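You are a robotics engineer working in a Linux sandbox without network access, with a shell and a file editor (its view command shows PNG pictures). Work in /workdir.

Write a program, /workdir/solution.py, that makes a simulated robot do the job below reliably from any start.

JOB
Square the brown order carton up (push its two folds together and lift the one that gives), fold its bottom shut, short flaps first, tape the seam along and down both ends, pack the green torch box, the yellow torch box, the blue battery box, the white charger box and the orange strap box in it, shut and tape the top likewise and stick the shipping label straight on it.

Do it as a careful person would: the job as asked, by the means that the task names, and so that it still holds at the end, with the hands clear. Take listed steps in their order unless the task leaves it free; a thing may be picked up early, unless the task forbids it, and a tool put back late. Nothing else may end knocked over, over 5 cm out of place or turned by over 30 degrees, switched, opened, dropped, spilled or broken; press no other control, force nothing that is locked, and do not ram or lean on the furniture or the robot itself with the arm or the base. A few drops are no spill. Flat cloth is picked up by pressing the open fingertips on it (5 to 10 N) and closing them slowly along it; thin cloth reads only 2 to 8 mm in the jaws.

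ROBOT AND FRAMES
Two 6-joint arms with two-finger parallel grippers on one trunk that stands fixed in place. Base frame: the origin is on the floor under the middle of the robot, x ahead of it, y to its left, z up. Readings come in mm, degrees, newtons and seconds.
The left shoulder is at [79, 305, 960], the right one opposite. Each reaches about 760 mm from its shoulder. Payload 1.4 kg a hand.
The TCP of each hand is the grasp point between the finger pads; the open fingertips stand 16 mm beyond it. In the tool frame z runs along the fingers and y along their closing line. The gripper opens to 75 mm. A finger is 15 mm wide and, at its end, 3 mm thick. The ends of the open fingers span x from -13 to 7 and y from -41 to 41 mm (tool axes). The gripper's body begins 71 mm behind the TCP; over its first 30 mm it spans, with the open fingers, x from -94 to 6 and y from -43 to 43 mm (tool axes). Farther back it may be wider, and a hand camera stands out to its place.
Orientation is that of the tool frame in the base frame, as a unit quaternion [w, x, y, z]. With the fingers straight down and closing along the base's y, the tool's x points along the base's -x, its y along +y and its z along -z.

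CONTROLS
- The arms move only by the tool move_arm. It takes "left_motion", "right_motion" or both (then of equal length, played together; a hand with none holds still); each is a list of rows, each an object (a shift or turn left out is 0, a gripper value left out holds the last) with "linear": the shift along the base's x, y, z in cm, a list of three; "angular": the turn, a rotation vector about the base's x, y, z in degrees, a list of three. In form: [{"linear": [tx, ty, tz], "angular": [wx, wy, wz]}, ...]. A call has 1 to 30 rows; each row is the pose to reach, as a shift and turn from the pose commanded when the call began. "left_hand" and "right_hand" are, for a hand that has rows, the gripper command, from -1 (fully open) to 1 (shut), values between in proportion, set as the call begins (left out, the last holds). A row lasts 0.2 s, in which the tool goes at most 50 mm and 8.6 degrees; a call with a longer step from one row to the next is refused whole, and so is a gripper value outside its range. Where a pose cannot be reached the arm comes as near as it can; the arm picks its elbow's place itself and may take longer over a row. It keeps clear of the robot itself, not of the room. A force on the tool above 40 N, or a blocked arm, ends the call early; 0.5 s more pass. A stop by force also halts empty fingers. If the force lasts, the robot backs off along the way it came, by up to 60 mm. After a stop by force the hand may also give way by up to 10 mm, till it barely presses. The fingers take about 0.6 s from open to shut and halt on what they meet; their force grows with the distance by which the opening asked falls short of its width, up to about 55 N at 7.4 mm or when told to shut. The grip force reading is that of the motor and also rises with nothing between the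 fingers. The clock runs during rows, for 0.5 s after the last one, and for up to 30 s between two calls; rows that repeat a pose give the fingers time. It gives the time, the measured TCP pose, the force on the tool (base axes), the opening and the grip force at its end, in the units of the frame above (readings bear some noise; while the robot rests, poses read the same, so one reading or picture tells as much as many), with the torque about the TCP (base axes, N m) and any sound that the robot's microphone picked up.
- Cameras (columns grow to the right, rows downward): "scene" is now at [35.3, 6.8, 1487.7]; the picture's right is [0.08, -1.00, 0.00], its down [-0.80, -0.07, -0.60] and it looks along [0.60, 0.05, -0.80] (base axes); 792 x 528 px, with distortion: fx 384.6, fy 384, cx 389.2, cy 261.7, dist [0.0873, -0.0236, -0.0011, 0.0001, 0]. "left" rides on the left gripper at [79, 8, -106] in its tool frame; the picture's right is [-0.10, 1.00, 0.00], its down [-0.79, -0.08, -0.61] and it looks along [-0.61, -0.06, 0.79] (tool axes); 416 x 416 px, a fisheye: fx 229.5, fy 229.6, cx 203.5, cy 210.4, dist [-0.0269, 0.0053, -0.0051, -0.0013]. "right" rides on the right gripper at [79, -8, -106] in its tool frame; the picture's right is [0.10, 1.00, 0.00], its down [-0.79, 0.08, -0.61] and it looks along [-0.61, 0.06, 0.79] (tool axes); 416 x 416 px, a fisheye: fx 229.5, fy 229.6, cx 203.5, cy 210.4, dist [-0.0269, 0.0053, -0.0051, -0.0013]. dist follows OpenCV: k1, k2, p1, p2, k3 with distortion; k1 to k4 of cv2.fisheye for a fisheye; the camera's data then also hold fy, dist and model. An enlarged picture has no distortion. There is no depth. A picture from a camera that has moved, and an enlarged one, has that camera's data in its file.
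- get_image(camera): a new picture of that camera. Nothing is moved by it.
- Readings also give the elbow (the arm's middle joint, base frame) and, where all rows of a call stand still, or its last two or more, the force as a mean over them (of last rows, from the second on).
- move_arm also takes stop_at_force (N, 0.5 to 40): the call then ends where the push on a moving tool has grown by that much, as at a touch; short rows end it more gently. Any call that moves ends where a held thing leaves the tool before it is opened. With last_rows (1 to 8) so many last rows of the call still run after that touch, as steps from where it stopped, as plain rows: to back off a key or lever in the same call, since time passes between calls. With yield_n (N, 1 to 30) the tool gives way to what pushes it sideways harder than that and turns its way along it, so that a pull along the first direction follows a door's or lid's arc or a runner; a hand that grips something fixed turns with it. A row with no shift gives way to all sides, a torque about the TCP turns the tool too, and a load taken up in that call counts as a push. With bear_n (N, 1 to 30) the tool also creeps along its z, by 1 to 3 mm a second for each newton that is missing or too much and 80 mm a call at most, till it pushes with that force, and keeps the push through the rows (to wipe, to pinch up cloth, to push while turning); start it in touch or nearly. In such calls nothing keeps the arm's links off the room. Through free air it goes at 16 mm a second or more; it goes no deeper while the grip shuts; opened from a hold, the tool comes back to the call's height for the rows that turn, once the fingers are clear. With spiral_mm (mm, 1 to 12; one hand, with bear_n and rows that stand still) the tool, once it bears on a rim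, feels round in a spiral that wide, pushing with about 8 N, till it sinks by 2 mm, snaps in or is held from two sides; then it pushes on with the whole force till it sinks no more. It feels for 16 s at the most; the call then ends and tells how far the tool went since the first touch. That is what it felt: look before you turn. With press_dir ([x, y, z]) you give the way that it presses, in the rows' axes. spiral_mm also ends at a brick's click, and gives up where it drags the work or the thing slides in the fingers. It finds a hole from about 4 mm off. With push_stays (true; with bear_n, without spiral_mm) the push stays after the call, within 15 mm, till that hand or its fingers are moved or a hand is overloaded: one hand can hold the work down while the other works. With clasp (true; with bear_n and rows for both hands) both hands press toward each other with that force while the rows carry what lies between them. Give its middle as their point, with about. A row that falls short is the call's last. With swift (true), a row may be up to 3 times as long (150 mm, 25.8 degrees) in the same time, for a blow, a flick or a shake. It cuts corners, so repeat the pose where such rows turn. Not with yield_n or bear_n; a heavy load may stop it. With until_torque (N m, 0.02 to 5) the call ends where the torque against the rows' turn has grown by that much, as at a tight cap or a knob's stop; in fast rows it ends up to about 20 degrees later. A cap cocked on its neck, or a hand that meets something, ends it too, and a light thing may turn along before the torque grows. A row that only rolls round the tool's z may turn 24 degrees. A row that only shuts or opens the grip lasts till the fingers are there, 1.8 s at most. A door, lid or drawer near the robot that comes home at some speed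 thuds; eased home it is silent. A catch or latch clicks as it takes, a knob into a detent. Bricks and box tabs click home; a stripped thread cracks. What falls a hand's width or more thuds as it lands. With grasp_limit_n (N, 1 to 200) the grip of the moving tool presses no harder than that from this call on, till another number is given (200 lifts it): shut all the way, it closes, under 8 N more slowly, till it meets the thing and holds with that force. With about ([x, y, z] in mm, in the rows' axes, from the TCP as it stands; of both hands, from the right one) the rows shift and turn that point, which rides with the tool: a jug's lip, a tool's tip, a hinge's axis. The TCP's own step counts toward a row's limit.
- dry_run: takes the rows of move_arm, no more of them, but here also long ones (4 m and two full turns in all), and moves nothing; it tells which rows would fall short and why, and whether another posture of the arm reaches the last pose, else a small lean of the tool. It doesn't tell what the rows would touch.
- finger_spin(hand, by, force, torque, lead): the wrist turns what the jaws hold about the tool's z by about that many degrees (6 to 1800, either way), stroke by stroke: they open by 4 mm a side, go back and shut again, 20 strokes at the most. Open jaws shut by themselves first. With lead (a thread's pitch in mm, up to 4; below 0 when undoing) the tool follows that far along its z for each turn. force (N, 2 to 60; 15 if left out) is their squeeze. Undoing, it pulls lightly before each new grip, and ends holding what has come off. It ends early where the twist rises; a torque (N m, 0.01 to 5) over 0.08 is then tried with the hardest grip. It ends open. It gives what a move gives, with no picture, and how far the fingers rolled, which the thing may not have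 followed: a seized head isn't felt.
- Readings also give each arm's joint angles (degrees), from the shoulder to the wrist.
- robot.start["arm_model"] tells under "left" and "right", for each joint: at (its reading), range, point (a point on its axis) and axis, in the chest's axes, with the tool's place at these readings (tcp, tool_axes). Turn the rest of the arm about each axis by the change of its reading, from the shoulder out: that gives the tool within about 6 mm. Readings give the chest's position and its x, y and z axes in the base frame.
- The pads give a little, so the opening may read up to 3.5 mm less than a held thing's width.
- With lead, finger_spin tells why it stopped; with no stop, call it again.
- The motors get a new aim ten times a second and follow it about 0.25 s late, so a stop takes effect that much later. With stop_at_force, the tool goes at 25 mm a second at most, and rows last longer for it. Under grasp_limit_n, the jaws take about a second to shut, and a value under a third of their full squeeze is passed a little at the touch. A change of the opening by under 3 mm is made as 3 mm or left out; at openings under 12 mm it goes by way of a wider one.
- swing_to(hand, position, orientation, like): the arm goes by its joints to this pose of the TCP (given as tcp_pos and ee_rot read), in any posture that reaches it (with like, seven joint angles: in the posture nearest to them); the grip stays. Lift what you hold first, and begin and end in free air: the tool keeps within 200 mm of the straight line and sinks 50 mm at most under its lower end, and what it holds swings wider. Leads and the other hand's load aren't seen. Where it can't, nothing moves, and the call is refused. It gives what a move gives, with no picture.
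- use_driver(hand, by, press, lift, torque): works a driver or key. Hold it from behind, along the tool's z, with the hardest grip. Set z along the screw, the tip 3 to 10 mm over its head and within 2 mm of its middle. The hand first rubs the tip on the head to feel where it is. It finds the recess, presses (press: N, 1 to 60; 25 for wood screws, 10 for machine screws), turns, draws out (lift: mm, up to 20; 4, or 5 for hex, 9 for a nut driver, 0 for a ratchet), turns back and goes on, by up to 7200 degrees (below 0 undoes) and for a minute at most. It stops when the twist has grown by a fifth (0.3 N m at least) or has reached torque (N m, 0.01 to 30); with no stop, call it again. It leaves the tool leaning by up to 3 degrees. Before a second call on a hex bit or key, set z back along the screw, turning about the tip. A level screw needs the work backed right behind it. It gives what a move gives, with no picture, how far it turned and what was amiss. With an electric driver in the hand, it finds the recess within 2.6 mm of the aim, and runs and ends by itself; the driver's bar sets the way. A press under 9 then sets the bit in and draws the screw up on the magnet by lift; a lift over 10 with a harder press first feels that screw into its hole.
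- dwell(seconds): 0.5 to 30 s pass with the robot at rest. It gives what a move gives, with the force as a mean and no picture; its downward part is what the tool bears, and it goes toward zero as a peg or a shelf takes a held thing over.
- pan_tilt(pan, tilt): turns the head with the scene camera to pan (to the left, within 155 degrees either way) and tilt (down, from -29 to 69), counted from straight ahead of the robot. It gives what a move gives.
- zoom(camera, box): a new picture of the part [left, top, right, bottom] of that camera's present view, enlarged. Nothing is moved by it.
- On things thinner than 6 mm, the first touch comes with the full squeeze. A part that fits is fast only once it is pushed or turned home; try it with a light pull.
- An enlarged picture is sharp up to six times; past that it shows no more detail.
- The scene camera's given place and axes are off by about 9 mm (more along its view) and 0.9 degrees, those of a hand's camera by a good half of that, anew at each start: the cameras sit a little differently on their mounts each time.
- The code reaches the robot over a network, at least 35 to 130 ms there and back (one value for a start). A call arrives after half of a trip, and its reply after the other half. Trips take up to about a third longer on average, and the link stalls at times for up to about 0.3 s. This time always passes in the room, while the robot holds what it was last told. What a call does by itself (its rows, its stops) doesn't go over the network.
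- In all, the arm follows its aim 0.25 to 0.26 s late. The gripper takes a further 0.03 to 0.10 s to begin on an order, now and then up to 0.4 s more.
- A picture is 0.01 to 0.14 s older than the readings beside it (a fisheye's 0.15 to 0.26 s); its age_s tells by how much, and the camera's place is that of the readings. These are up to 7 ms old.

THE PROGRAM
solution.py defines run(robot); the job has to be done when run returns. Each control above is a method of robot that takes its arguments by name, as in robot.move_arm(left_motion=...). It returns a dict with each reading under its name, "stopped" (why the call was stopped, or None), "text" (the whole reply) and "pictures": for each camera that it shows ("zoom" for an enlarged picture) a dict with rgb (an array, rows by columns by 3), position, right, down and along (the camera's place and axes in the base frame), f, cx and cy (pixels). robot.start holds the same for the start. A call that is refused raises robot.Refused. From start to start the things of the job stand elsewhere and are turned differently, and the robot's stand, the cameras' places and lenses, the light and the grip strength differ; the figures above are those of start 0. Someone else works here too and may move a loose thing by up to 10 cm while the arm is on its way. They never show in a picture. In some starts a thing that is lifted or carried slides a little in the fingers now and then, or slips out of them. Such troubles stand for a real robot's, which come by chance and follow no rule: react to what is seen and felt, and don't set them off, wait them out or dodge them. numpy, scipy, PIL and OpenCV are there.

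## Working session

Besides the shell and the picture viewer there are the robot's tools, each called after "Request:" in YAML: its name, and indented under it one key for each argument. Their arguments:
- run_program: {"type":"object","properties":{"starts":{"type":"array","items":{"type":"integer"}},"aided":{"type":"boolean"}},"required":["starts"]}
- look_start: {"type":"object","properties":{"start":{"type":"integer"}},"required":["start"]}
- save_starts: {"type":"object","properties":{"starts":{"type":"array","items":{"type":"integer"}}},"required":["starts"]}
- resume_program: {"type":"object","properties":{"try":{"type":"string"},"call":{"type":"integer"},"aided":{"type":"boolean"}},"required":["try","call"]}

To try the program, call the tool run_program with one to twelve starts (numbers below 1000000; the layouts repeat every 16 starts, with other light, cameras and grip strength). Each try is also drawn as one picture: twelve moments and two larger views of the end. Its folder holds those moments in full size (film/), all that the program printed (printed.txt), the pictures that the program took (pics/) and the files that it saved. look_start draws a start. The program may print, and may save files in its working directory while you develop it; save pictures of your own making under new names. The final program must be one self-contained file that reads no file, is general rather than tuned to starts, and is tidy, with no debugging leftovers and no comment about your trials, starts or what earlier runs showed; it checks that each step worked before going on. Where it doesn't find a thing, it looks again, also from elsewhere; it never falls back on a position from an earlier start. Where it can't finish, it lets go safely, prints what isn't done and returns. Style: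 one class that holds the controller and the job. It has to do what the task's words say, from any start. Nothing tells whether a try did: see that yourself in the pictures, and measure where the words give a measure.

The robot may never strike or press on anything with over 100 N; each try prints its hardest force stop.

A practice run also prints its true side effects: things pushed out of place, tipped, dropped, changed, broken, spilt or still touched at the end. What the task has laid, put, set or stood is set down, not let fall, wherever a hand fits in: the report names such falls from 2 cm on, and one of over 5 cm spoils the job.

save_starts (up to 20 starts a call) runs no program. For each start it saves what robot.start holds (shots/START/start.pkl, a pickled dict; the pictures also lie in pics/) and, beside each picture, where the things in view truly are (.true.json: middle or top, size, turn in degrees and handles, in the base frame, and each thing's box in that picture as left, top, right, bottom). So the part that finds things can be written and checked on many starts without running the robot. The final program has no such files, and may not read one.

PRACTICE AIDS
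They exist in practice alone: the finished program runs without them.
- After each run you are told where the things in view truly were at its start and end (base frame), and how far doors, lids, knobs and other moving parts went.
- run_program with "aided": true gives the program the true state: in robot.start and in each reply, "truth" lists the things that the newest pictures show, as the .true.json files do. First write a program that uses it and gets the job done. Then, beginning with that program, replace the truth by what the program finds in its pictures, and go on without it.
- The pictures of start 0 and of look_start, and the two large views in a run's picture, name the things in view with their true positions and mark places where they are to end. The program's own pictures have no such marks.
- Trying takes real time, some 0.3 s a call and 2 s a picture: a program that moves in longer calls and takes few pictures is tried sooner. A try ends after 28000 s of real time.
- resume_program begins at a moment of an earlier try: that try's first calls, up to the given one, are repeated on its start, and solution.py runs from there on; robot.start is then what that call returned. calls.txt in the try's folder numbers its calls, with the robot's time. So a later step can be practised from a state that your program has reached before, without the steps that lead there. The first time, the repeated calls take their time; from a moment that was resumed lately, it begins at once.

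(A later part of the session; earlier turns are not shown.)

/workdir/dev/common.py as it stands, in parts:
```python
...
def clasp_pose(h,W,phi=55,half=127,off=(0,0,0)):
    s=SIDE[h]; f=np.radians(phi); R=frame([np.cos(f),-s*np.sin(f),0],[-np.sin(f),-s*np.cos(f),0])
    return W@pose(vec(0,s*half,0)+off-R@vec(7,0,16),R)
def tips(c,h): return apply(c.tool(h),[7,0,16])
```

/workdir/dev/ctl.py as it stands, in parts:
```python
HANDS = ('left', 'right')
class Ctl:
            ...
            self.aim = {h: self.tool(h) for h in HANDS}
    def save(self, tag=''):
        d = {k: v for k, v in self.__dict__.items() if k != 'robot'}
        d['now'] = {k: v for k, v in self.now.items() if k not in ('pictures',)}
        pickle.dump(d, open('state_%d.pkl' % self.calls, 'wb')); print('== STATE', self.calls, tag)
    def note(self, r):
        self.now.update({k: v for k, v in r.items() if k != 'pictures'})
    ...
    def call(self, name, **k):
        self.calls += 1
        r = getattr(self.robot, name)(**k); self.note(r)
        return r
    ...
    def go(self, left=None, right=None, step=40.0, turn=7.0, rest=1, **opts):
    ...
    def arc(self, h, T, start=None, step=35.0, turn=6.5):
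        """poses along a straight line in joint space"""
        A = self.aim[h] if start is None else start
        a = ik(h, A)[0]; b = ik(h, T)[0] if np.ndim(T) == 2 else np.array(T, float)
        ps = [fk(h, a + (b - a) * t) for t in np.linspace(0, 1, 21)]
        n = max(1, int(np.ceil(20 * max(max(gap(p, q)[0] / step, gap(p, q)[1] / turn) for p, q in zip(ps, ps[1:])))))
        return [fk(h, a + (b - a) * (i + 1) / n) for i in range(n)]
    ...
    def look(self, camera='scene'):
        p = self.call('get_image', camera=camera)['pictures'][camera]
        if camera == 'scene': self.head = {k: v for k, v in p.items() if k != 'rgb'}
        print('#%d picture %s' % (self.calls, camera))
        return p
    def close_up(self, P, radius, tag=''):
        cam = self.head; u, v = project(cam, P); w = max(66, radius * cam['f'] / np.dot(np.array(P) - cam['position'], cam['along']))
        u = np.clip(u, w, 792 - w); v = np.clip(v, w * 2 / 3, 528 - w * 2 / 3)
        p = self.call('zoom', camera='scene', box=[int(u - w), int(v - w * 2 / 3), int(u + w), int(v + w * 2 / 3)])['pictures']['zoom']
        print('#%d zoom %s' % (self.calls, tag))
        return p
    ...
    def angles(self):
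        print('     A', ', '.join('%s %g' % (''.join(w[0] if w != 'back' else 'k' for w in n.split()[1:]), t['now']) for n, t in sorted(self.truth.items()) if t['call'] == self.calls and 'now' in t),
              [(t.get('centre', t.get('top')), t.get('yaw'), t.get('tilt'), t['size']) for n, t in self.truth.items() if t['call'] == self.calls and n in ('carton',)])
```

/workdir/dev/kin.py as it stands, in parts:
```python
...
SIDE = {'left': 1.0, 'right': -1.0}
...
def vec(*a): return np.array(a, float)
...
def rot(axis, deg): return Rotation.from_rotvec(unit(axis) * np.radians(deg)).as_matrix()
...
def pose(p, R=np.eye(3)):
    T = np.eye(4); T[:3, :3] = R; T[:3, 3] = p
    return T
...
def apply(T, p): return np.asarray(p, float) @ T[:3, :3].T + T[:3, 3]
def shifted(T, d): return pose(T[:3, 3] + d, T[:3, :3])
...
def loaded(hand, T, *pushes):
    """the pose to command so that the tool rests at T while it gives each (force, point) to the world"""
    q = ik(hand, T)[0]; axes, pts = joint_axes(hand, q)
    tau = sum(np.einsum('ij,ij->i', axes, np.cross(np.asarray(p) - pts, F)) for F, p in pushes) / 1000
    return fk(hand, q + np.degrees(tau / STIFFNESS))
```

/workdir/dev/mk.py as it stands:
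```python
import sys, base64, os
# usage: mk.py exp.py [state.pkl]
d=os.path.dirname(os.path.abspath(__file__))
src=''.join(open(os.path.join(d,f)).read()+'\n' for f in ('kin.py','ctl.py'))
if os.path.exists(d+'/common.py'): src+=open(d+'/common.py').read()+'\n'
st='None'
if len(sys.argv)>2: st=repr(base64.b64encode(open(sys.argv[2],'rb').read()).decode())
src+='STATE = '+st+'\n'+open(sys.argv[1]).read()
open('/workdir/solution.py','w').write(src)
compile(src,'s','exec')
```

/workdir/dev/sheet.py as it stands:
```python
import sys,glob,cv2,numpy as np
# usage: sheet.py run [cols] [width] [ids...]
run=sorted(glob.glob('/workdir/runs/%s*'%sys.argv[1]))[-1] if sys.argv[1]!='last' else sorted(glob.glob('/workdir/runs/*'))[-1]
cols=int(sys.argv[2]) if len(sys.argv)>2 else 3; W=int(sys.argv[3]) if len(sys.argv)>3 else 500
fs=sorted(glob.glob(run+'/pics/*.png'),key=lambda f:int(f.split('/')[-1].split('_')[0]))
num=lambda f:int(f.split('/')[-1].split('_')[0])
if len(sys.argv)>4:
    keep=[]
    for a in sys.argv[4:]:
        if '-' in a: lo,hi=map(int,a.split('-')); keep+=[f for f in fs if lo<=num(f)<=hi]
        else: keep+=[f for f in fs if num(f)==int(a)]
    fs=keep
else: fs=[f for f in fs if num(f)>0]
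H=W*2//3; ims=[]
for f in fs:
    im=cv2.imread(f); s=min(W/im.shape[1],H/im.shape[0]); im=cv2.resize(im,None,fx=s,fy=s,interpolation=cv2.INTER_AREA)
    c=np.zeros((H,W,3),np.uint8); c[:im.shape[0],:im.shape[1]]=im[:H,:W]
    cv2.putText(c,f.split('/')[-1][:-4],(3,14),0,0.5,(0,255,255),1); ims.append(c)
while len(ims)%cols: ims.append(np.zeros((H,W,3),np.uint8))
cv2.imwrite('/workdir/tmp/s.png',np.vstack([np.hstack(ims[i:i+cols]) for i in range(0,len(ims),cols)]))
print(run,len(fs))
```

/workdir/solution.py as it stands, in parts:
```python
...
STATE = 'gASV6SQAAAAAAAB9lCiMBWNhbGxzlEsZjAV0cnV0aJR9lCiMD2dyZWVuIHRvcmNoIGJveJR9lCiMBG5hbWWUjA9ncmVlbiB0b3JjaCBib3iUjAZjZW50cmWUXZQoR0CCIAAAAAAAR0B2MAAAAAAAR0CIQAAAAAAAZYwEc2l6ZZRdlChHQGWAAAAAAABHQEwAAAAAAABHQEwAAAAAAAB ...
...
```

Request:
resume_program:
  try: "015_start14"
  call: 25
  aided: true

```text
start 14: the program ran to its end; ended at 107 s after 29 calls; force stops 0; side effects: none; picture: runs/017_start14/film.png
truly, at the start (base frame, mm): green torch box middle [580.0, 355.0, 776.0], turned -90.0 degrees; brown order carton inside top [337.0, 103.0, 834.0], turned -89.0 degrees; yellow torch box middle [490.0, 355.0, 776.0], turned -90.0 degrees; blue battery box middle [410.0, 408.0, 759.0], turned -90.0 degrees; white charger box middle [409.0, 304.0, 765.0], turned -90.0 degrees; orange strap box middle [340.0, 357.0, 760.0], turned -90.0 degrees; shipping label middle [549.0, -468.0, 823.0], turned -81.0 degrees; brown order carton back bottom flap middle [287.0, -77.0, 752.0], turned to 0.1 degrees (shut 90.0, open 0.0); brown order carton back wall middle [381.0, -76.0, 752.0], turned to 178.0 degrees (shut 90.0, open 0.0); brown order carton front bottom flap middle [286.0,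 103.0, 742.0], turned to -0.0 degrees (shut 90.0, open 0.0); brown order carton left bottom flap middle [289.0, 138.0, 749.0], turned to 0.1 degrees (shut 90.0, open 0.0); brown order carton left wall middle [379.0, 139.0, 749.0], turned to 2.0 degrees (shut 90.0, open 0.0); brown order carton back top flap middle [475.0, -75.0, 752.0], turned to 0.1 degrees (shut 90.0, open 0.0); order board middle [460.0, 356.0, 744.0], turned -90.0 degrees; brown order carton front top flap middle [473.0, 104.0, 742.0], turned to -0.0 degrees (shut 90.0, open 0.0); brown order carton left top flap middle [469.0, 139.0, 749.0], turned to 0.1 degrees (shut 90.0, open 0.0)
truly, at the end (base frame, mm): brown order carton middle [388.0, -10.0, 742.0], turned -86.0 degrees; green torch box middle [580.0, 355.0, 776.0], turned -90.0 degrees; yellow torch box middle [490.0, 355.0, 776.0], turned -90.0 degrees; blue battery box middle [410.0, 408.0, 759.0], turned -90.0 degrees; white charger box middle [409.0, 304.0, 765.0], turned -90.0 degrees; orange strap box middle [340.0, 357.0, 760.0], turned -90.0 degrees; shipping label middle [549.0, -468.0, 823.0], turned -81.0 degrees; brown order carton left wall middle [379.0, 108.0, 833.0], turned to 84.1 degrees (shut 90.0, open 0.0); red tape gun middle [459.0, -325.0, 777.0], turned 9.0 degrees; brown order carton left top flap middle [469.0, 115.0, 833.0], turned to -0.7 degrees (shut 90.0, open 0.0); brown order carton left bottom flap middle [289.0, 101.0, 833.0], turned to 0.0 degrees (shut 90.0, open 0.0); brown order carton right wall middle [398.0, -145.0, 833.0], turned to 84.1 degrees (shut 90.0, open 0.0); brown order carton right bottom flap middle [308.0, -152.0, 833.0], turned to -0.1 degrees (shut 90.0, open 0.0); packing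 tools board middle [474.0, -409.0, 744.0], turned -81.0 degrees; brown order carton front bottom flap middle [294.0, -17.0, 742.0], turned to 0.1 degrees (shut 90.0, open 0.0); brown order carton right top flap middle [487.0, -139.0, 833.0], turned to -0.1 degrees (shut 90.0, open 0.0)
truly, parts that move: brown order carton back bottom flap turns from 90 (shut) to 0 (open) degrees: 0.1 at the start, 0 to 0.1 on the way, 0.1 at the end; brown order carton back wall turns from 90 (shut) to 0 (open) degrees: 178 at the start, 48.5 to 178 on the way, 95.8 at the end; brown order carton front bottom flap turns from 90 (shut) to 0 (open) degrees: -0 at the start, -0 to 0.1 on the way, 0.1 at the end; brown order carton left bottom flap turns from 90 (shut) to 0 (open) degrees: 0.1 at the start, 0 to 0.1 on the way, 0 at the end; brown order carton left wall turns from 90 (shut) to 0 (open) degrees: 2 at the start, 2 to 131.5 on the way, 84.1 at the end; brown order carton back top flap turns from 90 (shut) to 0 (open) degrees: 0.1 at the start, 0 to 0.1 on the way, 0 at the end; brown order carton front top flap turns from 90 (shut) to 0 (open) degrees: -0 at the start, -0 to 1 on the way, 1 at the end; brown order carton left top flap turns from 90 (shut) to 0 (open) degrees: 0.1 at the start, -0.7 to 0.1 on the way, -0.7 at the end
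#27 zoom 
>> 100 108.7 4 [383.0, 4.0, 750.0] P [ 0.   0.8 -0.4] [ 0.  -1.8  0.6] tip [384.8 -86.1 906.9]
#29 zoom 
>> held 30 s 108.7 4 [383.0, 4.0, 750.0] P [ 0.2  0.8 -0.5] [ 0.1 -1.5  0.7] tip [384.4 -86.4 906.8]
#31 zoom 
>> back 85 84.3 0 [382.0, 6.0, 742.0] P [-0.2  0.4  0.4] [-0.2  0.2  1.1] tip [ 383.9 -148.8  911.2]
#33 zoom 
>> back 70 69.2 0 [382.0, 6.0, 742.0] P [ 0.1  0.2 -0.1] [-0.  -0.   0.6] tip [ 383.9 -192.6  901.1]
#35 zoom 
>> back 55 53.5 0 [382.0, 6.0, 742.0] P [-0.1  0.2  0.6] [-0.3  0.2  0.9] tip [ 385.3 -233.2  878.1]
#37 zoom 
>> back 40 44.8 0 [382.0, 6.0, 742.0] P [ 0.4 -0.1 -1.2] [-0.3  0.2  0.9] tip [ 386.3 -264.5  848.4]
#39 zoom 
>> back 25 44.8 0 [382.0, 6.0, 742.0] P [ 0.7  0.1 -2. ] [-0.3  0.2  0.9] tip [ 386.9 -289.7  809.6]
#41 zoom 
>> 90 97.1 1 [386.0, -5.0, 744.0] P [ 0.1  0.8 -0.4] [ 0.  -1.7 -0.2] tip [ 384.3 -116.9  909.5]
#43 zoom 
>> 125 131.3 1 [387.0, -10.0, 743.0] P [-0.   2.6 -1.6] [ 0.5 -2.3  0.5] tip [382.7 -27.  879.5]
#46 zoom 
>> back 105 110.0 0 [388.0, -10.0, 742.0] P [-0.1  0.1  0.3] [ 0.2 -0.8 -0.2] tip [383.7 -86.1 906.5]
#48 zoom 
>> back 85 90.2 0 [388.0, -10.0, 742.0] P [-0.   0.1  0.2] [-0.3  0.5  0.9] tip [ 384.4 -147.1  911.4]
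#50 zoom 
>> back 65 84.2 0 [388.0, -10.0, 742.0] P [-0.   0.1  0.2] [ 0.  -0.3  0. ] tip [ 385.7 -206.2  894.6]
#52 zoom 
>> back 45 84.1 0 [388.0, -10.0, 742.0] P [ 0.6  0.1 -1.7] [-0.3  0.4  1.1] tip [ 387.1 -255.2  861.6]
#54 zoom 
>> back 25 84.1 0 [388.0, -10.0, 742.0] P [ 0.4  0.2 -1.4] [-0.3  0.4  1.1] tip [ 387.5 -290.5  808.8]
```

```bash
cd /workdir; grep '>>' $(ls -d runs/* | tail -1)/printed.txt | head -6
```

```text
>> 100 108.7 4 [383.0, 4.0, 750.0] P [ 0.   0.8 -0.4] [ 0.  -1.8  0.6] tip [384.8 -86.1 906.9]
>> held 30 s 108.7 4 [383.0, 4.0, 750.0] P [ 0.2  0.8 -0.5] [ 0.1 -1.5  0.7] tip [384.4 -86.4 906.8]
>> back 85 84.3 0 [382.0, 6.0, 742.0] P [-0.2  0.4  0.4] [-0.2  0.2  1.1] tip [ 383.9 -148.8  911.2]
>> back 70 69.2 0 [382.0, 6.0, 742.0] P [ 0.1  0.2 -0.1] [-0.  -0.   0.6] tip [ 383.9 -192.6  901.1]
>> back 55 53.5 0 [382.0, 6.0, 742.0] P [-0.1  0.2  0.6] [-0.3  0.2  0.9] tip [ 385.3 -233.2  878.1]
>> back 40 44.8 0 [382.0, 6.0, 742.0] P [ 0.4 -0.1 -1.2] [-0.3  0.2  0.9] tip [ 386.3 -264.5  848.4]
```

```bash
cd /workdir
python3 - <<'E'
s=open('/workdir/dev/ctl.py').read()
s=s.replace("""    def save(self, tag=''):
        d = {k: v for k, v in self.__dict__.items() if k != 'robot'}
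        d['now'] = {k: v for k, v in self.now.items() if k not in ('pictures',)}
        pickle.dump(d, open('state_%d.pkl' % self.calls, 'wb')); print('== STATE', self.calls, tag)
""","""    def save(self, tag=None):
        d = {k: v for k, v in self.__dict__.items() if k != 'robot'}
        d['now'] = {k: v for k, v in self.now.items() if k not in ('pictures',)}
        pickle.dump(d, open('state_%d.pkl' % self.calls, 'wb'))
        if tag is not None: print('== STATE', self.calls, tag)
""").replace("""        self.calls += 1
        r = getattr""","""        self.save(); self.calls += 1
        r = getattr""")
open('/workdir/dev/ctl.py','w').write(s)
E
cat >> dev/common.py <<'E'
def body(c):
    """centre and axes of the wall box from truth (x: bottom->top, y: right->left, z: front->back)"""
    t=c.truth; return {n[7:]:(t[n].get('centre'),t[n].get('now')) for n in t if t[n]['call']==c.calls and (n.endswith('wall') or n=='carton')}
def clasped(W,F,phi=55,gap=0,half=127):
    out={}
    for h in HANDS:
        s=SIDE[h]; T=clasp_pose(h,W,phi,half+gap)
        out[h]=loaded(h,T,(-s*F*W[:3,1]+Z*0.6*(F>0),apply(T,[7,0,16])))
    return out
def seq(ps): return {h:[p[h] for p in ps] for h in HANDS}
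E
cat > dev/e8.py <<'E'
def run(robot):
    c=Ctl(robot,STATE); c.calls=54
    c.go(left=shifted(c.aim['left'],vec(0,20,80)),right=shifted(c.aim['right'],vec(0,0,80)),grip={'left':60,'right':60})
    P=vec(388,-19,845); W=lambda P,p,yaw=4: pose(P,rot(Z,yaw)@rot(Y,p))
    a=clasped(W(P,30),0,gap=35)
    c.go(left=c.arc('left',a['left'])); c.go(right=c.arc('right',a['right']))
    c.close_up(P,350); c.angles()
    c.go(**clasped(W(P,30),0),step=10,rest=0); c.go(**clasped(W(P,30),6),step=10,rest=3)
    c.close_up(P,350); c.angles(); print(body(c))
    E=vec(400,0,878+15)
    ps=[clasped(W(P+vec(0,0,70),30),6)]+[clasped(W(P+vec(0,0,80)+(E-P-vec(0,0,60))*max(0,(p-75)/45),p,4*(120-p)/90),6) for p in range(40,121,10)]
    c.go(**seq(ps[:6]),step=20,turn=5,rest=2); c.close_up(P+vec(0,0,60),350); c.angles(); print(body(c))
    c.go(**seq(ps[6:]),step=20,turn=5,rest=2); c.close_up(P+vec(0,0,60),350); c.angles(); print(body(c))
    c.go(**clasped(W(E-vec(0,0,20),120,0),6),step=8,rest=2); c.close_up(P+vec(0,0,60),350); c.angles(); print(body(c))
    c.go(**clasped(W(E-vec(0,0,15),120,0),0),step=8,rest=1)
    c.go(**clasped(W(E-vec(0,0,15),120,0),0,gap=30),step=10,rest=1); c.close_up(P+vec(0,0,60),350); c.angles(); print(body(c)); c.save('stood')
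E
python3 dev/mk.py dev/e8.py
```

```text
(no output)
```

Request:
resume_program:
  try: "017_start14"
  call: 54
  aided: true

```text
start 14: the program crashed; ended at 116 s after 3 calls; force stops 0; side effects: none; picture: runs/018_start14/film.png
truly, at the start (base frame, mm): green torch box middle [580.0, 355.0, 776.0], turned -90.0 degrees; brown order carton inside top [337.0, 103.0, 834.0], turned -89.0 degrees; yellow torch box middle [490.0, 355.0, 776.0], turned -90.0 degrees; blue battery box middle [410.0, 408.0, 759.0], turned -90.0 degrees; white charger box middle [409.0, 304.0, 765.0], turned -90.0 degrees; orange strap box middle [340.0, 357.0, 760.0], turned -90.0 degrees; shipping label middle [549.0, -468.0, 823.0], turned -81.0 degrees; brown order carton back bottom flap middle [287.0, -77.0, 752.0], turned to 0.1 degrees (shut 90.0, open 0.0); brown order carton back wall middle [381.0, -76.0, 752.0], turned to 178.0 degrees (shut 90.0, open 0.0); brown order carton front bottom flap middle [286.0, 103.0, 742.0], turned to -0.0 degrees (shut 90.0, open 0.0); brown order carton left bottom flap middle [289.0, 138.0, 749.0], turned to 0.1 degrees (shut 90.0, open 0.0); brown order carton left wall middle [379.0, 139.0, 749.0], turned to 2.0 degrees (shut 90.0, open 0.0); brown order carton back top flap middle [475.0, -75.0, 752.0], turned to 0.1 degrees (shut 90.0, open 0.0); order board middle [460.0, 356.0, 744.0], turned -90.0 degrees; brown order carton front top flap middle [473.0, 104.0, 742.0], turned to -0.0 degrees (shut 90.0, open 0.0); brown order carton left top flap middle [469.0, 139.0, 749.0], turned to 0.1 degrees (shut 90.0, open 0.0)
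truly, at the end (base frame, mm): brown order carton middle [388.0, -12.0, 742.0], turned -86.0 degrees; green torch box middle [580.0, 355.0, 776.0], turned -90.0 degrees; yellow torch box middle [490.0, 355.0, 776.0], turned -90.0 degrees; blue battery box middle [410.0, 408.0, 759.0], turned -90.0 degrees; white charger box middle [409.0, 304.0, 765.0], turned -90.0 degrees; orange strap box middle [340.0, 357.0, 760.0], turned -90.0 degrees; shipping label middle [549.0, -468.0, 823.0], turned -81.0 degrees; brown order carton right wall middle [398.0, -153.0, 832.0], turned to 80.6 degrees (shut 90.0, open 0.0); brown order carton left wall middle [379.0, 100.0, 833.0], turned to 80.6 degrees (shut 90.0, open 0.0); brown order carton right bottom flap middle [309.0, -160.0, 832.0], turned to -0.1 degrees (shut 90.0, open 0.0); brown order carton left bottom flap middle [290.0, 93.0, 833.0], turned to 0.0 degrees (shut 90.0, open 0.0); brown order carton right top flap middle [488.0, -146.0, 832.0], turned to -0.1 degrees (shut 90.0, open 0.0); brown order carton left top flap middle [469.0, 107.0, 833.0], turned to -0.7 degrees (shut 90.0, open 0.0); red tape gun middle [457.0, -318.0, 777.0], turned 5.0 degrees; brown order carton back wall middle [390.0, -41.0, 923.0], turned to 99.4 degrees (shut 90.0, open 0.0); brown order carton back bottom flap middle [296.0, -48.0, 923.0], turned to 0.1 degrees (shut 90.0, open 0.0)
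truly, parts that move: brown order carton back bottom flap turns from 90 (shut) to 0 (open) degrees: 0.1 at the start, 0 to 0.1 on the way, 0.1 at the end; brown order carton back wall turns from 90 (shut) to 0 (open) degrees: 178 at the start, 48.5 to 178 on the way, 99.4 at the end; brown order carton front bottom flap turns from 90 (shut) to 0 (open) degrees: -0 at the start, -0 to 0.1 on the way, 0.1 at the end; brown order carton left bottom flap turns from 90 (shut) to 0 (open) degrees: 0.1 at the start, 0 to 0.1 on the way, 0 at the end; brown order carton left wall turns from 90 (shut) to 0 (open) degrees: 2 at the start, 2 to 131.5 on the way, 80.6 at the end; brown order carton back top flap turns from 90 (shut) to 0 (open) degrees: 0.1 at the start, 0 to 0.1 on the way, 0 at the end; brown order carton front top flap turns from 90 (shut) to 0 (open) degrees: -0 at the start, -0 to 1 on the way, 1 at the end; brown order carton left top flap turns from 90 (shut) to 0 (open) degrees: 0.1 at the start, -0.7 to 0.1 on the way, -0.7 at the end
#55  l p [377.4 160.6 842.2] e [ 0.2 -0.8 -0.6] F [ 0.3 -0.9 -0.6] P [-0.3  0.4  0.6] w 59.7 q [ 10  12 131   9  67  23]
#55  r p [ 388.  -292.8  902.6] e [-0.6 -0.1 -3.5] F [ 0.7 -0.8 -0.3] P [-0.6 -0.2  2. ] w 60.3 q [ -3   7 116  38  81  -1]
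#56  l p [374.  157.9 848.9] e [ 1.5 -1.6  2.2] F [-0.5 -1.2  0.4] P [-1.1  1.9 -0. ] w 59.7 q [ -3  38 155 -73  36  90]
#57  r p [ 401.  -199.1  851.9] e [ 3.5 -1.2  5.2] F [-1.3 -0.5  0. ] P [-0.9  0.  -1.5] w 60.3 q [-12  36 139 -39  22  68]
Traceback (most recent call last):
  File "solution.py", line 247, in run
    c.close_up(P,350); c.angles()
    ~~~~~~~~~~^^^^^^^
  File "solution.py", line 189, in close_up
    cam = self.head; u, v = project(cam, P); w = max(66, radius * cam['f'] / np.dot(np.array(P) - cam['position'], cam['along']))
          ^^^^^^^^^
AttributeError: 'Ctl' object has no attribute 'head'
```

```bash
cd /workdir; python3 dev/sheet.py last 3 480 60-199; head -20 $(ls -d runs/* | tail -1)/printed.txt | cut -c1-200
```

```text
/workdir/runs/018_start14 1
#55  l p [377.4 160.6 842.2] e [ 0.2 -0.8 -0.6] F [ 0.3 -0.9 -0.6] P [-0.3  0.4  0.6] w 59.7 q [ 10  12 131   9  67  23]
#55  r p [ 388.  -292.8  902.6] e [-0.6 -0.1 -3.5] F [ 0.7 -0.8 -0.3] P [-0.6 -0.2  2. ] w 60.3 q [ -3   7 116  38  81  -1]
#56  l p [374.  157.9 848.9] e [ 1.5 -1.6  2.2] F [-0.5 -1.2  0.4] P [-1.1  1.9 -0. ] w 59.7 q [ -3  38 155 -73  36  90]
#57  r p [ 401.  -199.1  851.9] e [ 3.5 -1.2  5.2] F [-1.3 -0.5  0. ] P [-0.9  0.  -1.5] w 60.3 q [-12  36 139 -39  22  68]
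Traceback (most recent call last):
  File "solution.py", line 247, in run
    c.close_up(P,350); c.angles()
    ~~~~~~~~~~^^^^^^^
  File "solution.py", line 189, in close_up
    cam = self.head; u, v = project(cam, P); w = max(66, radius * cam['f'] / np.dot(np.array(P) - cam['position'], cam['along']))
          ^^^^^^^^^
AttributeError: 'Ctl' object has no attribute 'head'
```

View /workdir/tmp/s.png

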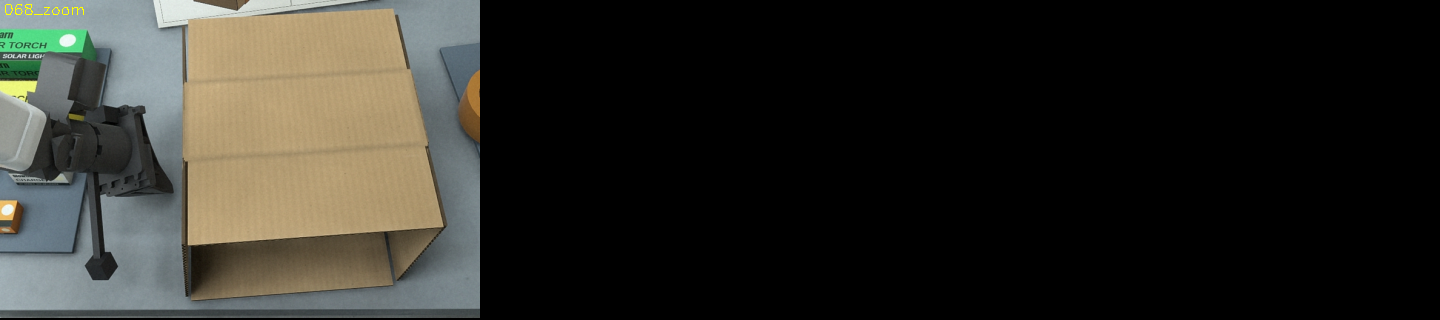

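```bash
cd /workdir; python3 - <<'E'
s=open('dev/e8.py').read()
s=s.replace("c.calls=54","c.calls=54; c.look()").replace("vec(0,20,80)","vec(0,50,80)").replace("vec(388,-19,845)","vec(388,-19,860)").replace("vec(0,0,70)","vec(0,0,55)").replace("vec(0,0,80)+(E-P-vec(0,0,60))","vec(0,0,65)+(E-P-vec(0,0,45))").replace("E=vec(400,0,878+15)","E=vec(420,0,878+15)")
open('dev/e8.py','w').write(s)
E
python3 dev/mk.py dev/e8.py
```

```text
(no output)
```

Request:
resume_program:
  try: "017_start14"
  call: 54
  aided: true

```text
start 14: the program ran to its end; ended at 131 s after 17 calls; force stops 0; side effects: od carton left top is still touched; picture: runs/019_start14/film.png
truly, at the start (base frame, mm): green torch box middle [580.0, 355.0, 776.0], turned -90.0 degrees; brown order carton inside top [337.0, 103.0, 834.0], turned -89.0 degrees; yellow torch box middle [490.0, 355.0, 776.0], turned -90.0 degrees; blue battery box middle [410.0, 408.0, 759.0], turned -90.0 degrees; white charger box middle [409.0, 304.0, 765.0], turned -90.0 degrees; orange strap box middle [340.0, 357.0, 760.0], turned -90.0 degrees; shipping label middle [549.0, -468.0, 823.0], turned -81.0 degrees; brown order carton back bottom flap middle [287.0, -77.0, 752.0], turned to 0.1 degrees (shut 90.0, open 0.0); brown order carton back wall middle [381.0, -76.0, 752.0], turned to 178.0 degrees (shut 90.0, open 0.0); brown order carton front bottom flap middle [286.0, 103.0, 742.0], turned to -0.0 degrees (shut 90.0, open 0.0); brown order carton left bottom flap middle [289.0, 138.0, 749.0], turned to 0.1 degrees (shut 90.0, open 0.0); brown order carton left wall middle [379.0, 139.0, 749.0], turned to 2.0 degrees (shut 90.0, open 0.0); brown order carton back top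 flap middle [475.0, -75.0, 752.0], turned to 0.1 degrees (shut 90.0, open 0.0); order board middle [460.0, 356.0, 744.0], turned -90.0 degrees; brown order carton front top flap middle [473.0, 104.0, 742.0], turned to -0.0 degrees (shut 90.0, open 0.0); brown order carton left top flap middle [469.0, 139.0, 749.0], turned to 0.1 degrees (shut 90.0, open 0.0)
truly, at the end (base frame, mm): brown order carton middle [362.0, 37.0, 746.0], turned -96.0 degrees; green torch box middle [580.0, 355.0, 776.0], turned -90.0 degrees; brown order carton inside top [328.0, 41.0, 841.0], turned -96.0 degrees; yellow torch box middle [490.0, 355.0, 776.0], turned -90.0 degrees; blue battery box middle [410.0, 408.0, 759.0], turned -90.0 degrees; white charger box middle [409.0, 304.0, 765.0], turned -90.0 degrees; orange strap box middle [340.0, 357.0, 760.0], turned -90.0 degrees; shipping label middle [549.0, -468.0, 823.0], turned -81.0 degrees; brown order carton right top flap middle [444.0, -104.0, 830.0], turned to 0.3 degrees (shut 90.0, open 0.0); brown order carton right wall middle [355.0, -94.0, 838.0], turned to 87.0 degrees (shut 90.0, open 0.0); brown order carton left wall middle [383.0, 158.0, 837.0], turned to 87.0 degrees (shut 90.0, open 0.0); brown order carton left top flap middle [472.0, 148.0, 830.0], turned to 0.4 degrees (shut 90.0, open 0.0); brown order carton back wall middle [376.0, 27.0, 929.0], turned to 93.0 degrees (shut 90.0, open 0.0); brown order carton back top flap middle [469.0, 16.0, 921.0], turned to 0.3 degrees (shut 90.0, open 0.0); brown order carton left bottom flap middle [294.0, 168.0, 844.0], turned to 0.0 degrees (shut 90.0, open 0.0); brown order carton right bottom flap middle [266.0, -85.0, 845.0], turned to -0.1 degrees (shut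 90.0, open 0.0)
truly, parts that move: brown order carton back bottom flap turns from 90 (shut) to 0 (open) degrees: 0.1 at the start, 0.1 to 0.1 on the way, 0.1 at the end; brown order carton back wall turns from 90 (shut) to 0 (open) degrees: 178 at the start, 90.3 to 178 on the way, 93 at the end; brown order carton front bottom flap turns from 90 (shut) to 0 (open) degrees: -0 at the start, -0 to 0.1 on the way, 0.1 at the end; brown order carton left bottom flap turns from 90 (shut) to 0 (open) degrees: 0.1 at the start, 0 to 0.1 on the way, 0 at the end; brown order carton left wall turns from 90 (shut) to 0 (open) degrees: 2 at the start, 2 to 89.7 on the way, 87 at the end; brown order carton back top flap turns from 90 (shut) to 0 (open) degrees: 0.1 at the start, 0 to 0.3 on the way, 0.3 at the end; brown order carton front top flap turns from 90 (shut) to 0 (open) degrees: -0 at the start, -0 to -0 on the way, -0 at the end; brown order carton left top flap turns from 90 (shut) to 0 (open) degrees: 0.1 at the start, -0.7 to 0.4 on the way, 0.4 at the end
7), 'back wall': ([387.0, -20.0, 926.0], 90.3)}
#63  l p [382.1 116.9 935.7] e [ 0.1  0.3 -0.7] F [-0.6  0.5  0.1] P [-0.  -0.1  0.2] w 59.7 q [  4  16 126  22  34  96]
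#63  r p [ 390.9 -153.7  931.3] e [ 0.4 -3.9 -4.1] F [-1.2 -1.  -0.3] P [0.2 2.4 0.3] w 60.3 q [ -3  23 117  39  32  80]
#64 zoom 
     A ktf 0.1, kw 110.7, lbf 0, ltf -0.7, lw 69.3, rbf -0.1, rtf -0.1, rw 69.3 [([379.0, 10.0, 766.0], -85.0, 11, [250.0, 96.0, 4.0])]
{'': ([379.0, 10.0, 766.0], None), 'left wall': ([371.0, 120.0, 833.0], 69.3), 'right wall': ([392.0, -129.0, 880.0], 69.3), 'back wall': ([383.0, -19.0, 947.0], 110.7)}
#65  l p [425.4 129.9 944.1] e [ 4.5 -1.8 20.2] F [-5.  -0.5  5.5] P [ 0.4 -1.1 -4.8] w 59.4 q [ 1 44 85 82 30 87]
#65  r p [ 420.7 -136.9  920.1] e [-0.2 -5.2 -3.8] F [ 0.7 -1.1  0. ] P [0.1 2.3 0.5] w 60.3 q [ 0 44 87 79 34 88]
#66 zoom 
     A ktf 0.3, kw 111.2, lbf 0, ltf -0.6, lw 68.8, rbf -0.1, rtf 0.3, rw 68.8 [([369.0, 31.0, 768.0], -93.0, 12, [250.0, 96.0, 4.0])]
{'': ([369.0, 31.0, 768.0], None), 'left wall': ([381.0, 139.0, 836.0], 68.8), 'right wall': ([369.0, -110.0, 881.0], 68.8), 'back wall': ([381.0, -2.0, 948.0], 111.2)}
#67  l p [425.9 120.5 937.2] e [  4.9 -11.2  53.4] F [-4.7 -0.9 12.6] P [  4.7   0.6 -13.7] w 58.9 q [ 2 46 86 80 25 85]
#67  r p [ 420.8 -136.7  880.3] e [-0.2 -5.  -3.5] F [ 0.7 -2.  -1. ] P [0.1 2.3 0.5] w 60.3 q [ 0 49 89 73 34 88]
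#68 zoom 
     A ktf 0.3, kw 115.3, lbf 0, ltf -0.4, lw 64.7, rbf -0.1, rtf 0.4, rw 64.7 [([364.0, 38.0, 767.0], -95.0, 11, [250.0, 96.0, 4.0])]
{'': ([364.0, 38.0, 767.0], None), 'left wall': ([381.0, 137.0, 835.0], 64.7), 'right wall': ([357.0, -112.0, 875.0], 64.7), 'back wall': ([375.0, -12.0, 943.0], 115.3)}
#69  l p [424.8 126.  937.6] e [  3.1 -18.1  56.6] F [-7.8 -3.5 11.8] P [  4.6   4.1 -14.1] w 58.9 q [ 1 45 87 81 26 84]
#69  r p [ 420.3 -146.2  875.1] e [-1.4 -2.1 -5.9] F [ 0.5 -1.1 -0.5] P [-0.   0.5  1.3] w 60.3 q [-1 49 89 73 36 88]
#70  l p [428.6 159.6 942.8] e [  6.9 -14.5  61.8] F [-6.3 -0.3 15.2] P [  3.6   2.3 -15.9] w 58.6 q [-4 46 84 88 28 78]
#70  r p [ 421.8 -172.9  880.9] e [ 0.1  1.2 -0.1] F [-1.6  0.5  0.2] P [-0.2 -0.7  0.3] w 60.3 q [-5 50 86 79 37 83]
#71 zoom 
     A ktf 0.3, kw 93, lbf 0, ltf 0.4, lw 87, rbf -0.1, rtf 0.3, rw 87 [([362.0, 37.0, 746.0], -96.0, 5, [250.0, 96.0, 4.0])]
{'': ([362.0, 37.0, 746.0], None), 'left wall': ([383.0, 158.0, 837.0], 87.0), 'right wall': ([355.0, -94.0, 838.0], 87.0), 'back wall': ([376.0, 27.0, 929.0], 93.0)}
== STATE 71 stood
```

```bash
cd /workdir; python3 dev/sheet.py last 3 480 70-199; head -18 $(ls -d runs/* | tail -1)/printed.txt | cut -c1-200
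```

```text
/workdir/runs/019_start14 7
#55 picture scene
#56  l p [377.  190.9 841.9] e [-0.2 -0.5 -0.9] F [ 0.3 -0.9 -0.6] P [-0.3  0.5  0.7] w 59.7 q [  5  12 131  12  65  17]
#56  r p [ 387.8 -292.7  902.4] e [-0.8  0.  -3.7] F [ 0.8 -0.9 -0.3] P [-0.6 -0.3  2.2] w 60.3 q [ -3   7 116  38  81  -1]
#57  l p [374.6 158.3 863.1] e [ 2.1 -1.2  1.4] F [-0.5 -1.2  0.2] P [-1.3  1.8  0.1] w 59.7 q [ -4  32 155 -68  36  89]
#58  r p [ 397.2 -197.2  860.3] e [-0.3  0.7 -1.4] F [-0.8 -0.3 -0.7] P [-0.3 -0.9  0.5] w 60.3 q [-12  33 140 -34  23  69]
#59 zoom 
     A kbf 0.1, kw 95.9, lbf 0, ltf -0.7, lw 84.1, rbf -0.1, rtf -0.1, rw 84.1 [([388.0, -10.0, 742.0], -86.0, 0, [250.0, 96.0, 4.0])]
#60  l p [375.6 125.6 863.8] e [0.6 1.  2.1] F [-0.4  1.3  0.8] P [ 0.4 -1.2 -0.6] w 59.7 q [  4  35 155 -75  42  96]
#60  r p [ 396.3 -165.3  862.3] e [ 1.2 -2.3  0.6] F [ 0.  -0.7 -0.1] P [ 0.5  2.  -0.5] w 60.3 q [ -6  34 143 -48  27  79]
#61  l p [373.7 122.9 864.4] e [ 6.4  8.3 -3.8] F [-1.3  6.2 -0.3] P [ 0.7 -5.7  0.1] w 59.7 q [  4  35 156 -75  42  96]
#61  r p [ 393.8 -162.2  863.3] e [ 9.  -9.8 -2.9] F [ 0.2 -4.9 -0.2] P [-0.3  5.6  0.1] w 60.3 q [ -5  34 143 -49  26  80]
#62 zoom 
     A kbf 0.1, ktf 0, kw 90.3, lbf 0, ltf -0.7, lw 89.7, rbf -0.1, rtf -0.1, rw 89.7 [([387.0, -19.0, 742.0], -86.0, 0, [250.0, 96.0, 4.0])]
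{'': ([387.0, -19.0, 742.0], None), 'left wall': ([377.0, 107.0, 834.0], 89.7), 'right wall': ([397.0, -146.0, 834.0], 89.7), 'back wall': ([387.0, -20.0, 926.0], 90.3)}
#63  l p [382.1 116.9 935.7] e [ 0.1  0.3 -0.7] F [-0.6  0.5  0.1] P [-0.  -0.1  0.2] w 59.7 q [  4  16 126  22  34  96]
#63  r p [ 390.9 -153.7  931.3] e [ 0.4 -3.9 -4.1] F [-1.2 -1.  -0.3] P [0.2 2.4 0.3] w 60.3 q [ -3  23 117  39  32  80]
#64 zoom 
     A ktf 0.1, kw 110.7, lbf 0, ltf -0.7, lw 69.3, rbf -0.1, rtf -0.1, rw 69.3 [([379.0, 10.0, 766.0], -85.0, 11, [250.0, 96.0, 4.0])]
```

View /workdir/tmp/s.png

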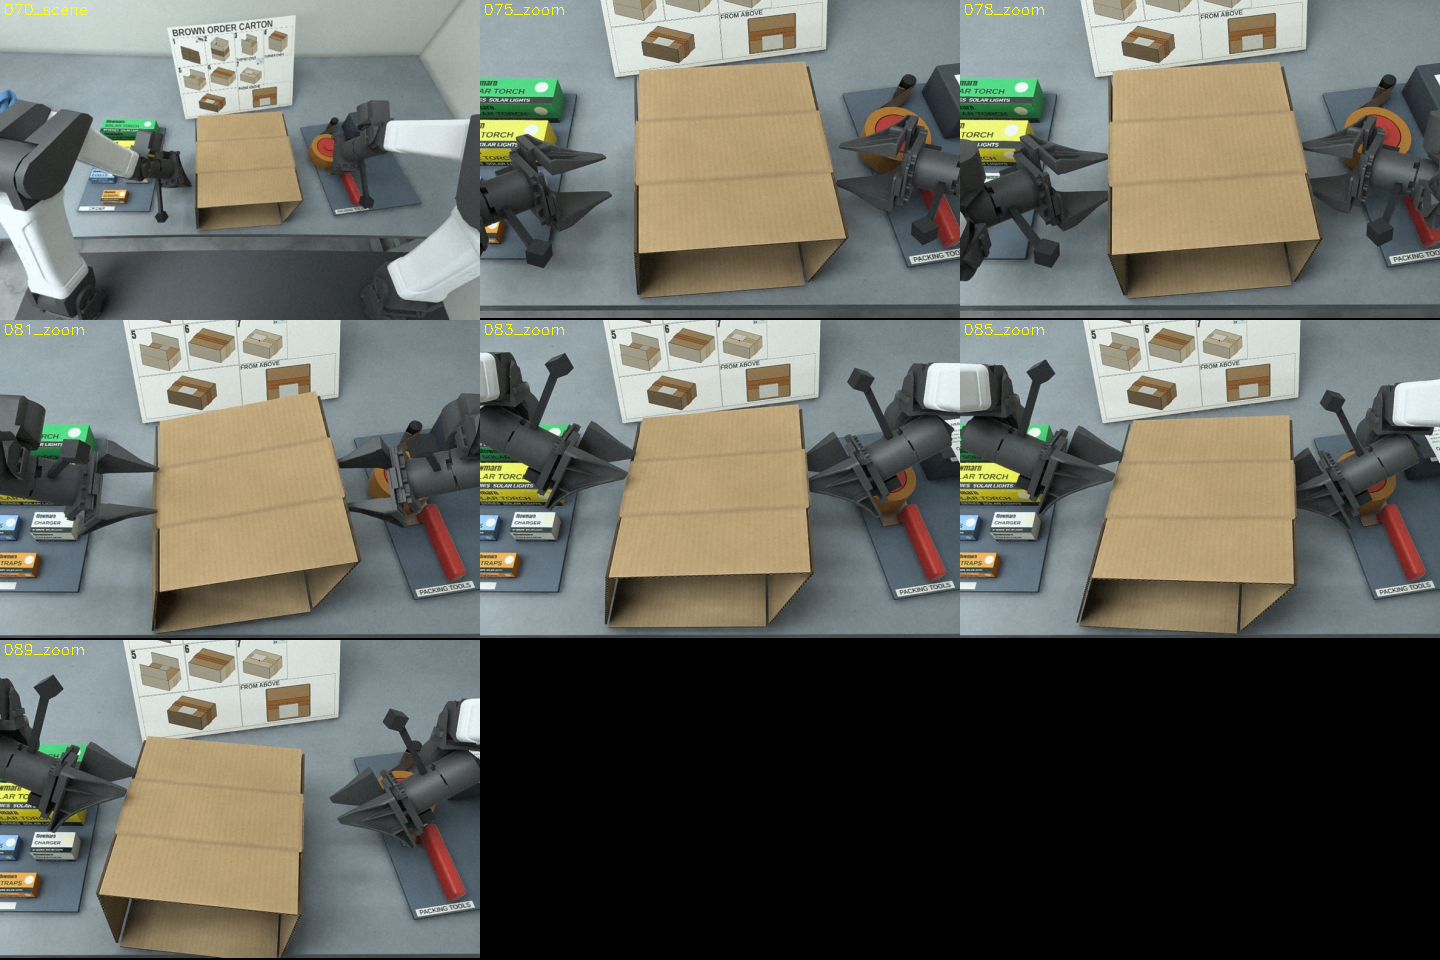

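```bash
cd /workdir; cat > dev/e8.py <<'E'
def run(robot):
    c=Ctl(robot,STATE)
    P=vec(388,-19,860); W=lambda P,p,yaw=4: pose(P,rot(Z,yaw)@rot(Y,p))
    F=14
    def see(): c.close_up(P+vec(0,0,40),350); print('  ',body(c),'gap %.1f'%np.linalg.norm(tips(c,'left')-tips(c,'right')))
    c.go(**clasped(W(P,30),F),step=10,rest=3); see()
    E=vec(420,0,878+15)
    c.go(**clasped(W(P+vec(0,0,55),30),F),step=10,rest=2); see()
    ps=[clasped(W(P+vec(0,0,65)+(E-P-vec(0,0,45))*max(0,(p-75)/45),p,4*(120-p)/90),F) for p in range(40,121,10)]
    for i in range(0,9,3): c.go(**seq(ps[i:i+3]),step=20,turn=5,rest=2); see()
    c.save('turned')
E
python3 dev/mk.py dev/e8.py runs/019_start14/state_62.pkl
```

```text
(no output)
```

Request:
resume_program:
  try: "019_start14"
  call: 62
  aided: true

```text
start 14: the program ran to its end; ended at 131 s after 10 calls; force stops 0; side effects: od carton back top is still touched; od carton right top is still touched; picture: runs/020_start14/film.png
truly, at the start (base frame, mm): green torch box middle [580.0, 355.0, 776.0], turned -90.0 degrees; brown order carton inside top [337.0, 103.0, 834.0], turned -89.0 degrees; yellow torch box middle [490.0, 355.0, 776.0], turned -90.0 degrees; blue battery box middle [410.0, 408.0, 759.0], turned -90.0 degrees; white charger box middle [409.0, 304.0, 765.0], turned -90.0 degrees; orange strap box middle [340.0, 357.0, 760.0], turned -90.0 degrees; shipping label middle [549.0, -468.0, 823.0], turned -81.0 degrees; brown order carton back bottom flap middle [287.0, -77.0, 752.0], turned to 0.1 degrees (shut 90.0, open 0.0); brown order carton back wall middle [381.0, -76.0, 752.0], turned to 178.0 degrees (shut 90.0, open 0.0); brown order carton front bottom flap middle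 [286.0, 103.0, 742.0], turned to -0.0 degrees (shut 90.0, open 0.0); brown order carton left bottom flap middle [289.0, 138.0, 749.0], turned to 0.1 degrees (shut 90.0, open 0.0); brown order carton left wall middle [379.0, 139.0, 749.0], turned to 2.0 degrees (shut 90.0, open 0.0); brown order carton back top flap middle [475.0, -75.0, 752.0], turned to 0.1 degrees (shut 90.0, open 0.0); order board middle [460.0, 356.0, 744.0], turned -90.0 degrees; brown order carton front top flap middle [473.0, 104.0, 742.0], turned to -0.0 degrees (shut 90.0, open 0.0); brown order carton left top flap middle [469.0, 139.0, 749.0], turned to 0.1 degrees (shut 90.0, open 0.0)
truly, at the end (base frame, mm): brown order carton middle [367.0, 15.0, 805.0], turned -87.0 degrees; green torch box middle [580.0, 355.0, 776.0], turned -90.0 degrees; brown order carton inside top [338.0, 53.0, 894.0], turned -87.0 degrees; yellow torch box middle [490.0, 355.0, 776.0], turned -90.0 degrees; blue battery box middle [410.0, 408.0, 759.0], turned -90.0 degrees; white charger box middle [409.0, 304.0, 765.0], turned -90.0 degrees; orange strap box middle [340.0, 357.0, 760.0], turned -90.0 degrees; shipping label middle [549.0, -468.0, 823.0], turned -81.0 degrees; brown order carton right wall middle [387.0, -109.0, 947.0], turned to 59.8 degrees (shut 90.0, open 0.0); brown order carton right top flap middle [476.0, -108.0, 934.0], turned to 0.8 degrees (shut 90.0, open 0.0); brown order carton back wall middle [393.0, -1.0, 986.0], turned to 120.2 degrees (shut 90.0, open 0.0); brown order carton right bottom flap middle [298.0, -108.0, 959.0], turned to -0.0 degrees (shut 90.0, open 0.0); brown order carton left wall middle [373.0, 123.0, 845.0], turned to 59.8 degrees (shut 90.0, open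 0.0); brown order carton back top flap middle [486.0, -2.0, 973.0], turned to 0.1 degrees (shut 90.0, open 0.0); brown order carton left top flap middle [462.0, 123.0, 832.0], turned to -0.5 degrees (shut 90.0, open 0.0); brown order carton back bottom flap middle [300.0, -1.0, 999.0], turned to 0.1 degrees (shut 90.0, open 0.0)
truly, parts that move: brown order carton back bottom flap turns from 90 (shut) to 0 (open) degrees: 0.1 at the start, 0.1 to 0.1 on the way, 0.1 at the end; brown order carton back wall turns from 90 (shut) to 0 (open) degrees: 178 at the start, 90 to 178 on the way, 120.2 at the end; brown order carton front bottom flap turns from 90 (shut) to 0 (open) degrees: -0 at the start, -0 to 0.1 on the way, 0.1 at the end; brown order carton left bottom flap turns from 90 (shut) to 0 (open) degrees: 0.1 at the start, 0 to 0.1 on the way, 0 at the end; brown order carton left wall turns from 90 (shut) to 0 (open) degrees: 2 at the start, 2 to 90 on the way, 59.8 at the end; brown order carton back top flap turns from 90 (shut) to 0 (open) degrees: 0.1 at the start, 0 to 0.1 on the way, 0.1 at the end; brown order carton front top flap turns from 90 (shut) to 0 (open) degrees: -0 at the start, -0 to -0 on the way, -0 at the end; brown order carton left top flap turns from 90 (shut) to 0 (open) degrees: 0.1 at the start, -0.7 to 0.1 on the way, -0.5 at the end
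#63  l p [373.1 122.2 864.2] e [17.3 19.7 -9.2] F [-0.5 12.  -0.9] P [  1.  -13.4   0.2] w 59.7 q [  4  35 156 -75  42  95]
#63  r p [ 391.8 -160.9  863.6] e [ 21.2 -21.3  -6. ] F [  1.1 -11.9  -1.1] P [-0.6 13.6  0.4] w 60.3 q [ -5  34 144 -50  26  80]
#64 zoom 
   {'': ([387.0, -19.0, 742.0], None), 'left wall': ([378.0, 107.0, 834.0], 89.7), 'right wall': ([396.0, -146.0, 834.0], 89.7), 'back wall': ([387.0, -20.0, 925.0], 90.3)} gap 249.4
#65  l p [373.2 122.4 916.9] e [ 17.8  19.8 -11.8] F [-1.2 12.3 -2.7] P [  0.4 -12.7   1. ] w 59.7 q [  4  16 156 -56  42  95]
#65  r p [ 391.  -160.4  915.7] e [ 19.7 -20.8  -9.1] F [  0.3 -10.7  -1.3] P [-0.6 13.2  1.2] w 60.3 q [ -5  20 144 -35  26  80]
#66 zoom 
   {'': ([385.0, -19.0, 794.0], None), 'left wall': ([377.0, 108.0, 886.0], 90.0), 'right wall': ([394.0, -146.0, 886.0], 90.0), 'back wall': ([386.0, -19.0, 977.0], 90.0)} gap 249.0
#67  l p [365.6 103.3 945.1] e [1.6 0.9 0.2] F [-1.5  0.3  0.2] P [-0.3 -0.5 -0.1] w 59.7 q [  6   9 140  -7  34  98]
#67  r p [ 377.6 -142.4  939.8] e [ 2.1 -3.3 -2.1] F [ 0.6 -2.1 -0.6] P [-0.1  2.3  0.2] w 60.3 q [ -2  17 128  16  27  78]
#68 zoom 
   {'': ([377.0, 2.0, 795.0], None), 'left wall': ([361.0, 105.0, 833.0], 57.4), 'right wall': ([396.0, -122.0, 939.0], 57.4), 'back wall': ([381.0, -19.0, 977.0], 122.6)} gap 211.3
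#69  l p [384.9 106.1 945.7] e [-0.8 -1.   3.4] F [-1.9  0.   1. ] P [ 0.4  0.1 -0.7] w 60.0 q [  5  22 116  38  30  94]
#69  r p [ 392.4 -134.5  938. ] e [ 0.3 -3.3 -2.8] F [-0.3 -0.7 -0.4] P [0.2 1.7 0.3] w 60.3 q [  0  28 110  50  30  82]
#70 zoom 
   {'': ([368.0, 6.0, 790.0], None), 'left wall': ([361.0, 116.0, 834.0], 62.5), 'right wall': ([379.0, -118.0, 929.0], 62.5), 'back wall': ([372.0, -8.0, 973.0], 117.5)} gap 206.2
#71  l p [420.6 110.2 962.8] e [ 2.  -6.  31.8] F [-2.7  0.1  6.4] P [ 2.7  0.2 -7.9] w 59.2 q [ 3 42 86 84 26 87]
#71  r p [ 418.7 -122.7  926.7] e [ 0.1 -6.5 -4.3] F [-1.1 -2.9  0.5] P [-0.   3.3  0.5] w 60.3 q [ 2 44 87 79 31 89]
#72 zoom 
   {'': ([367.0, 15.0, 805.0], None), 'left wall': ([373.0, 123.0, 845.0], 59.8), 'right wall': ([387.0, -109.0, 947.0], 59.8), 'back wall': ([393.0, -1.0, 986.0], 120.2)} gap 201.8
== STATE 72 turned
```

```bash
cd /workdir; python3 dev/sheet.py last 3 480 79-199; head -8 $(ls -d runs/* | tail -1)/printed.txt | cut -c1-200
```

```text
/workdir/runs/020_start14 6
#63  l p [373.1 122.2 864.2] e [17.3 19.7 -9.2] F [-0.5 12.  -0.9] P [  1.  -13.4   0.2] w 59.7 q [  4  35 156 -75  42  95]
#63  r p [ 391.8 -160.9  863.6] e [ 21.2 -21.3  -6. ] F [  1.1 -11.9  -1.1] P [-0.6 13.6  0.4] w 60.3 q [ -5  34 144 -50  26  80]
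#64 zoom 
   {'': ([387.0, -19.0, 742.0], None), 'left wall': ([378.0, 107.0, 834.0], 89.7), 'right wall': ([396.0, -146.0, 834.0], 89.7), 'back wall': ([387.0, -20.0, 925.0], 90.3)} gap 249.4
#65  l p [373.2 122.4 916.9] e [ 17.8  19.8 -11.8] F [-1.2 12.3 -2.7] P [  0.4 -12.7   1. ] w 59.7 q [  4  16 156 -56  42  95]
#65  r p [ 391.  -160.4  915.7] e [ 19.7 -20.8  -9.1] F [  0.3 -10.7  -1.3] P [-0.6 13.2  1.2] w 60.3 q [ -5  20 144 -35  26  80]
#66 zoom 
   {'': ([385.0, -19.0, 794.0], None), 'left wall': ([377.0, 108.0, 886.0], 90.0), 'right wall': ([394.0, -146.0, 886.0], 90.0), 'back wall': ([386.0, -19.0, 977.0], 90.0)} gap 249.0
```

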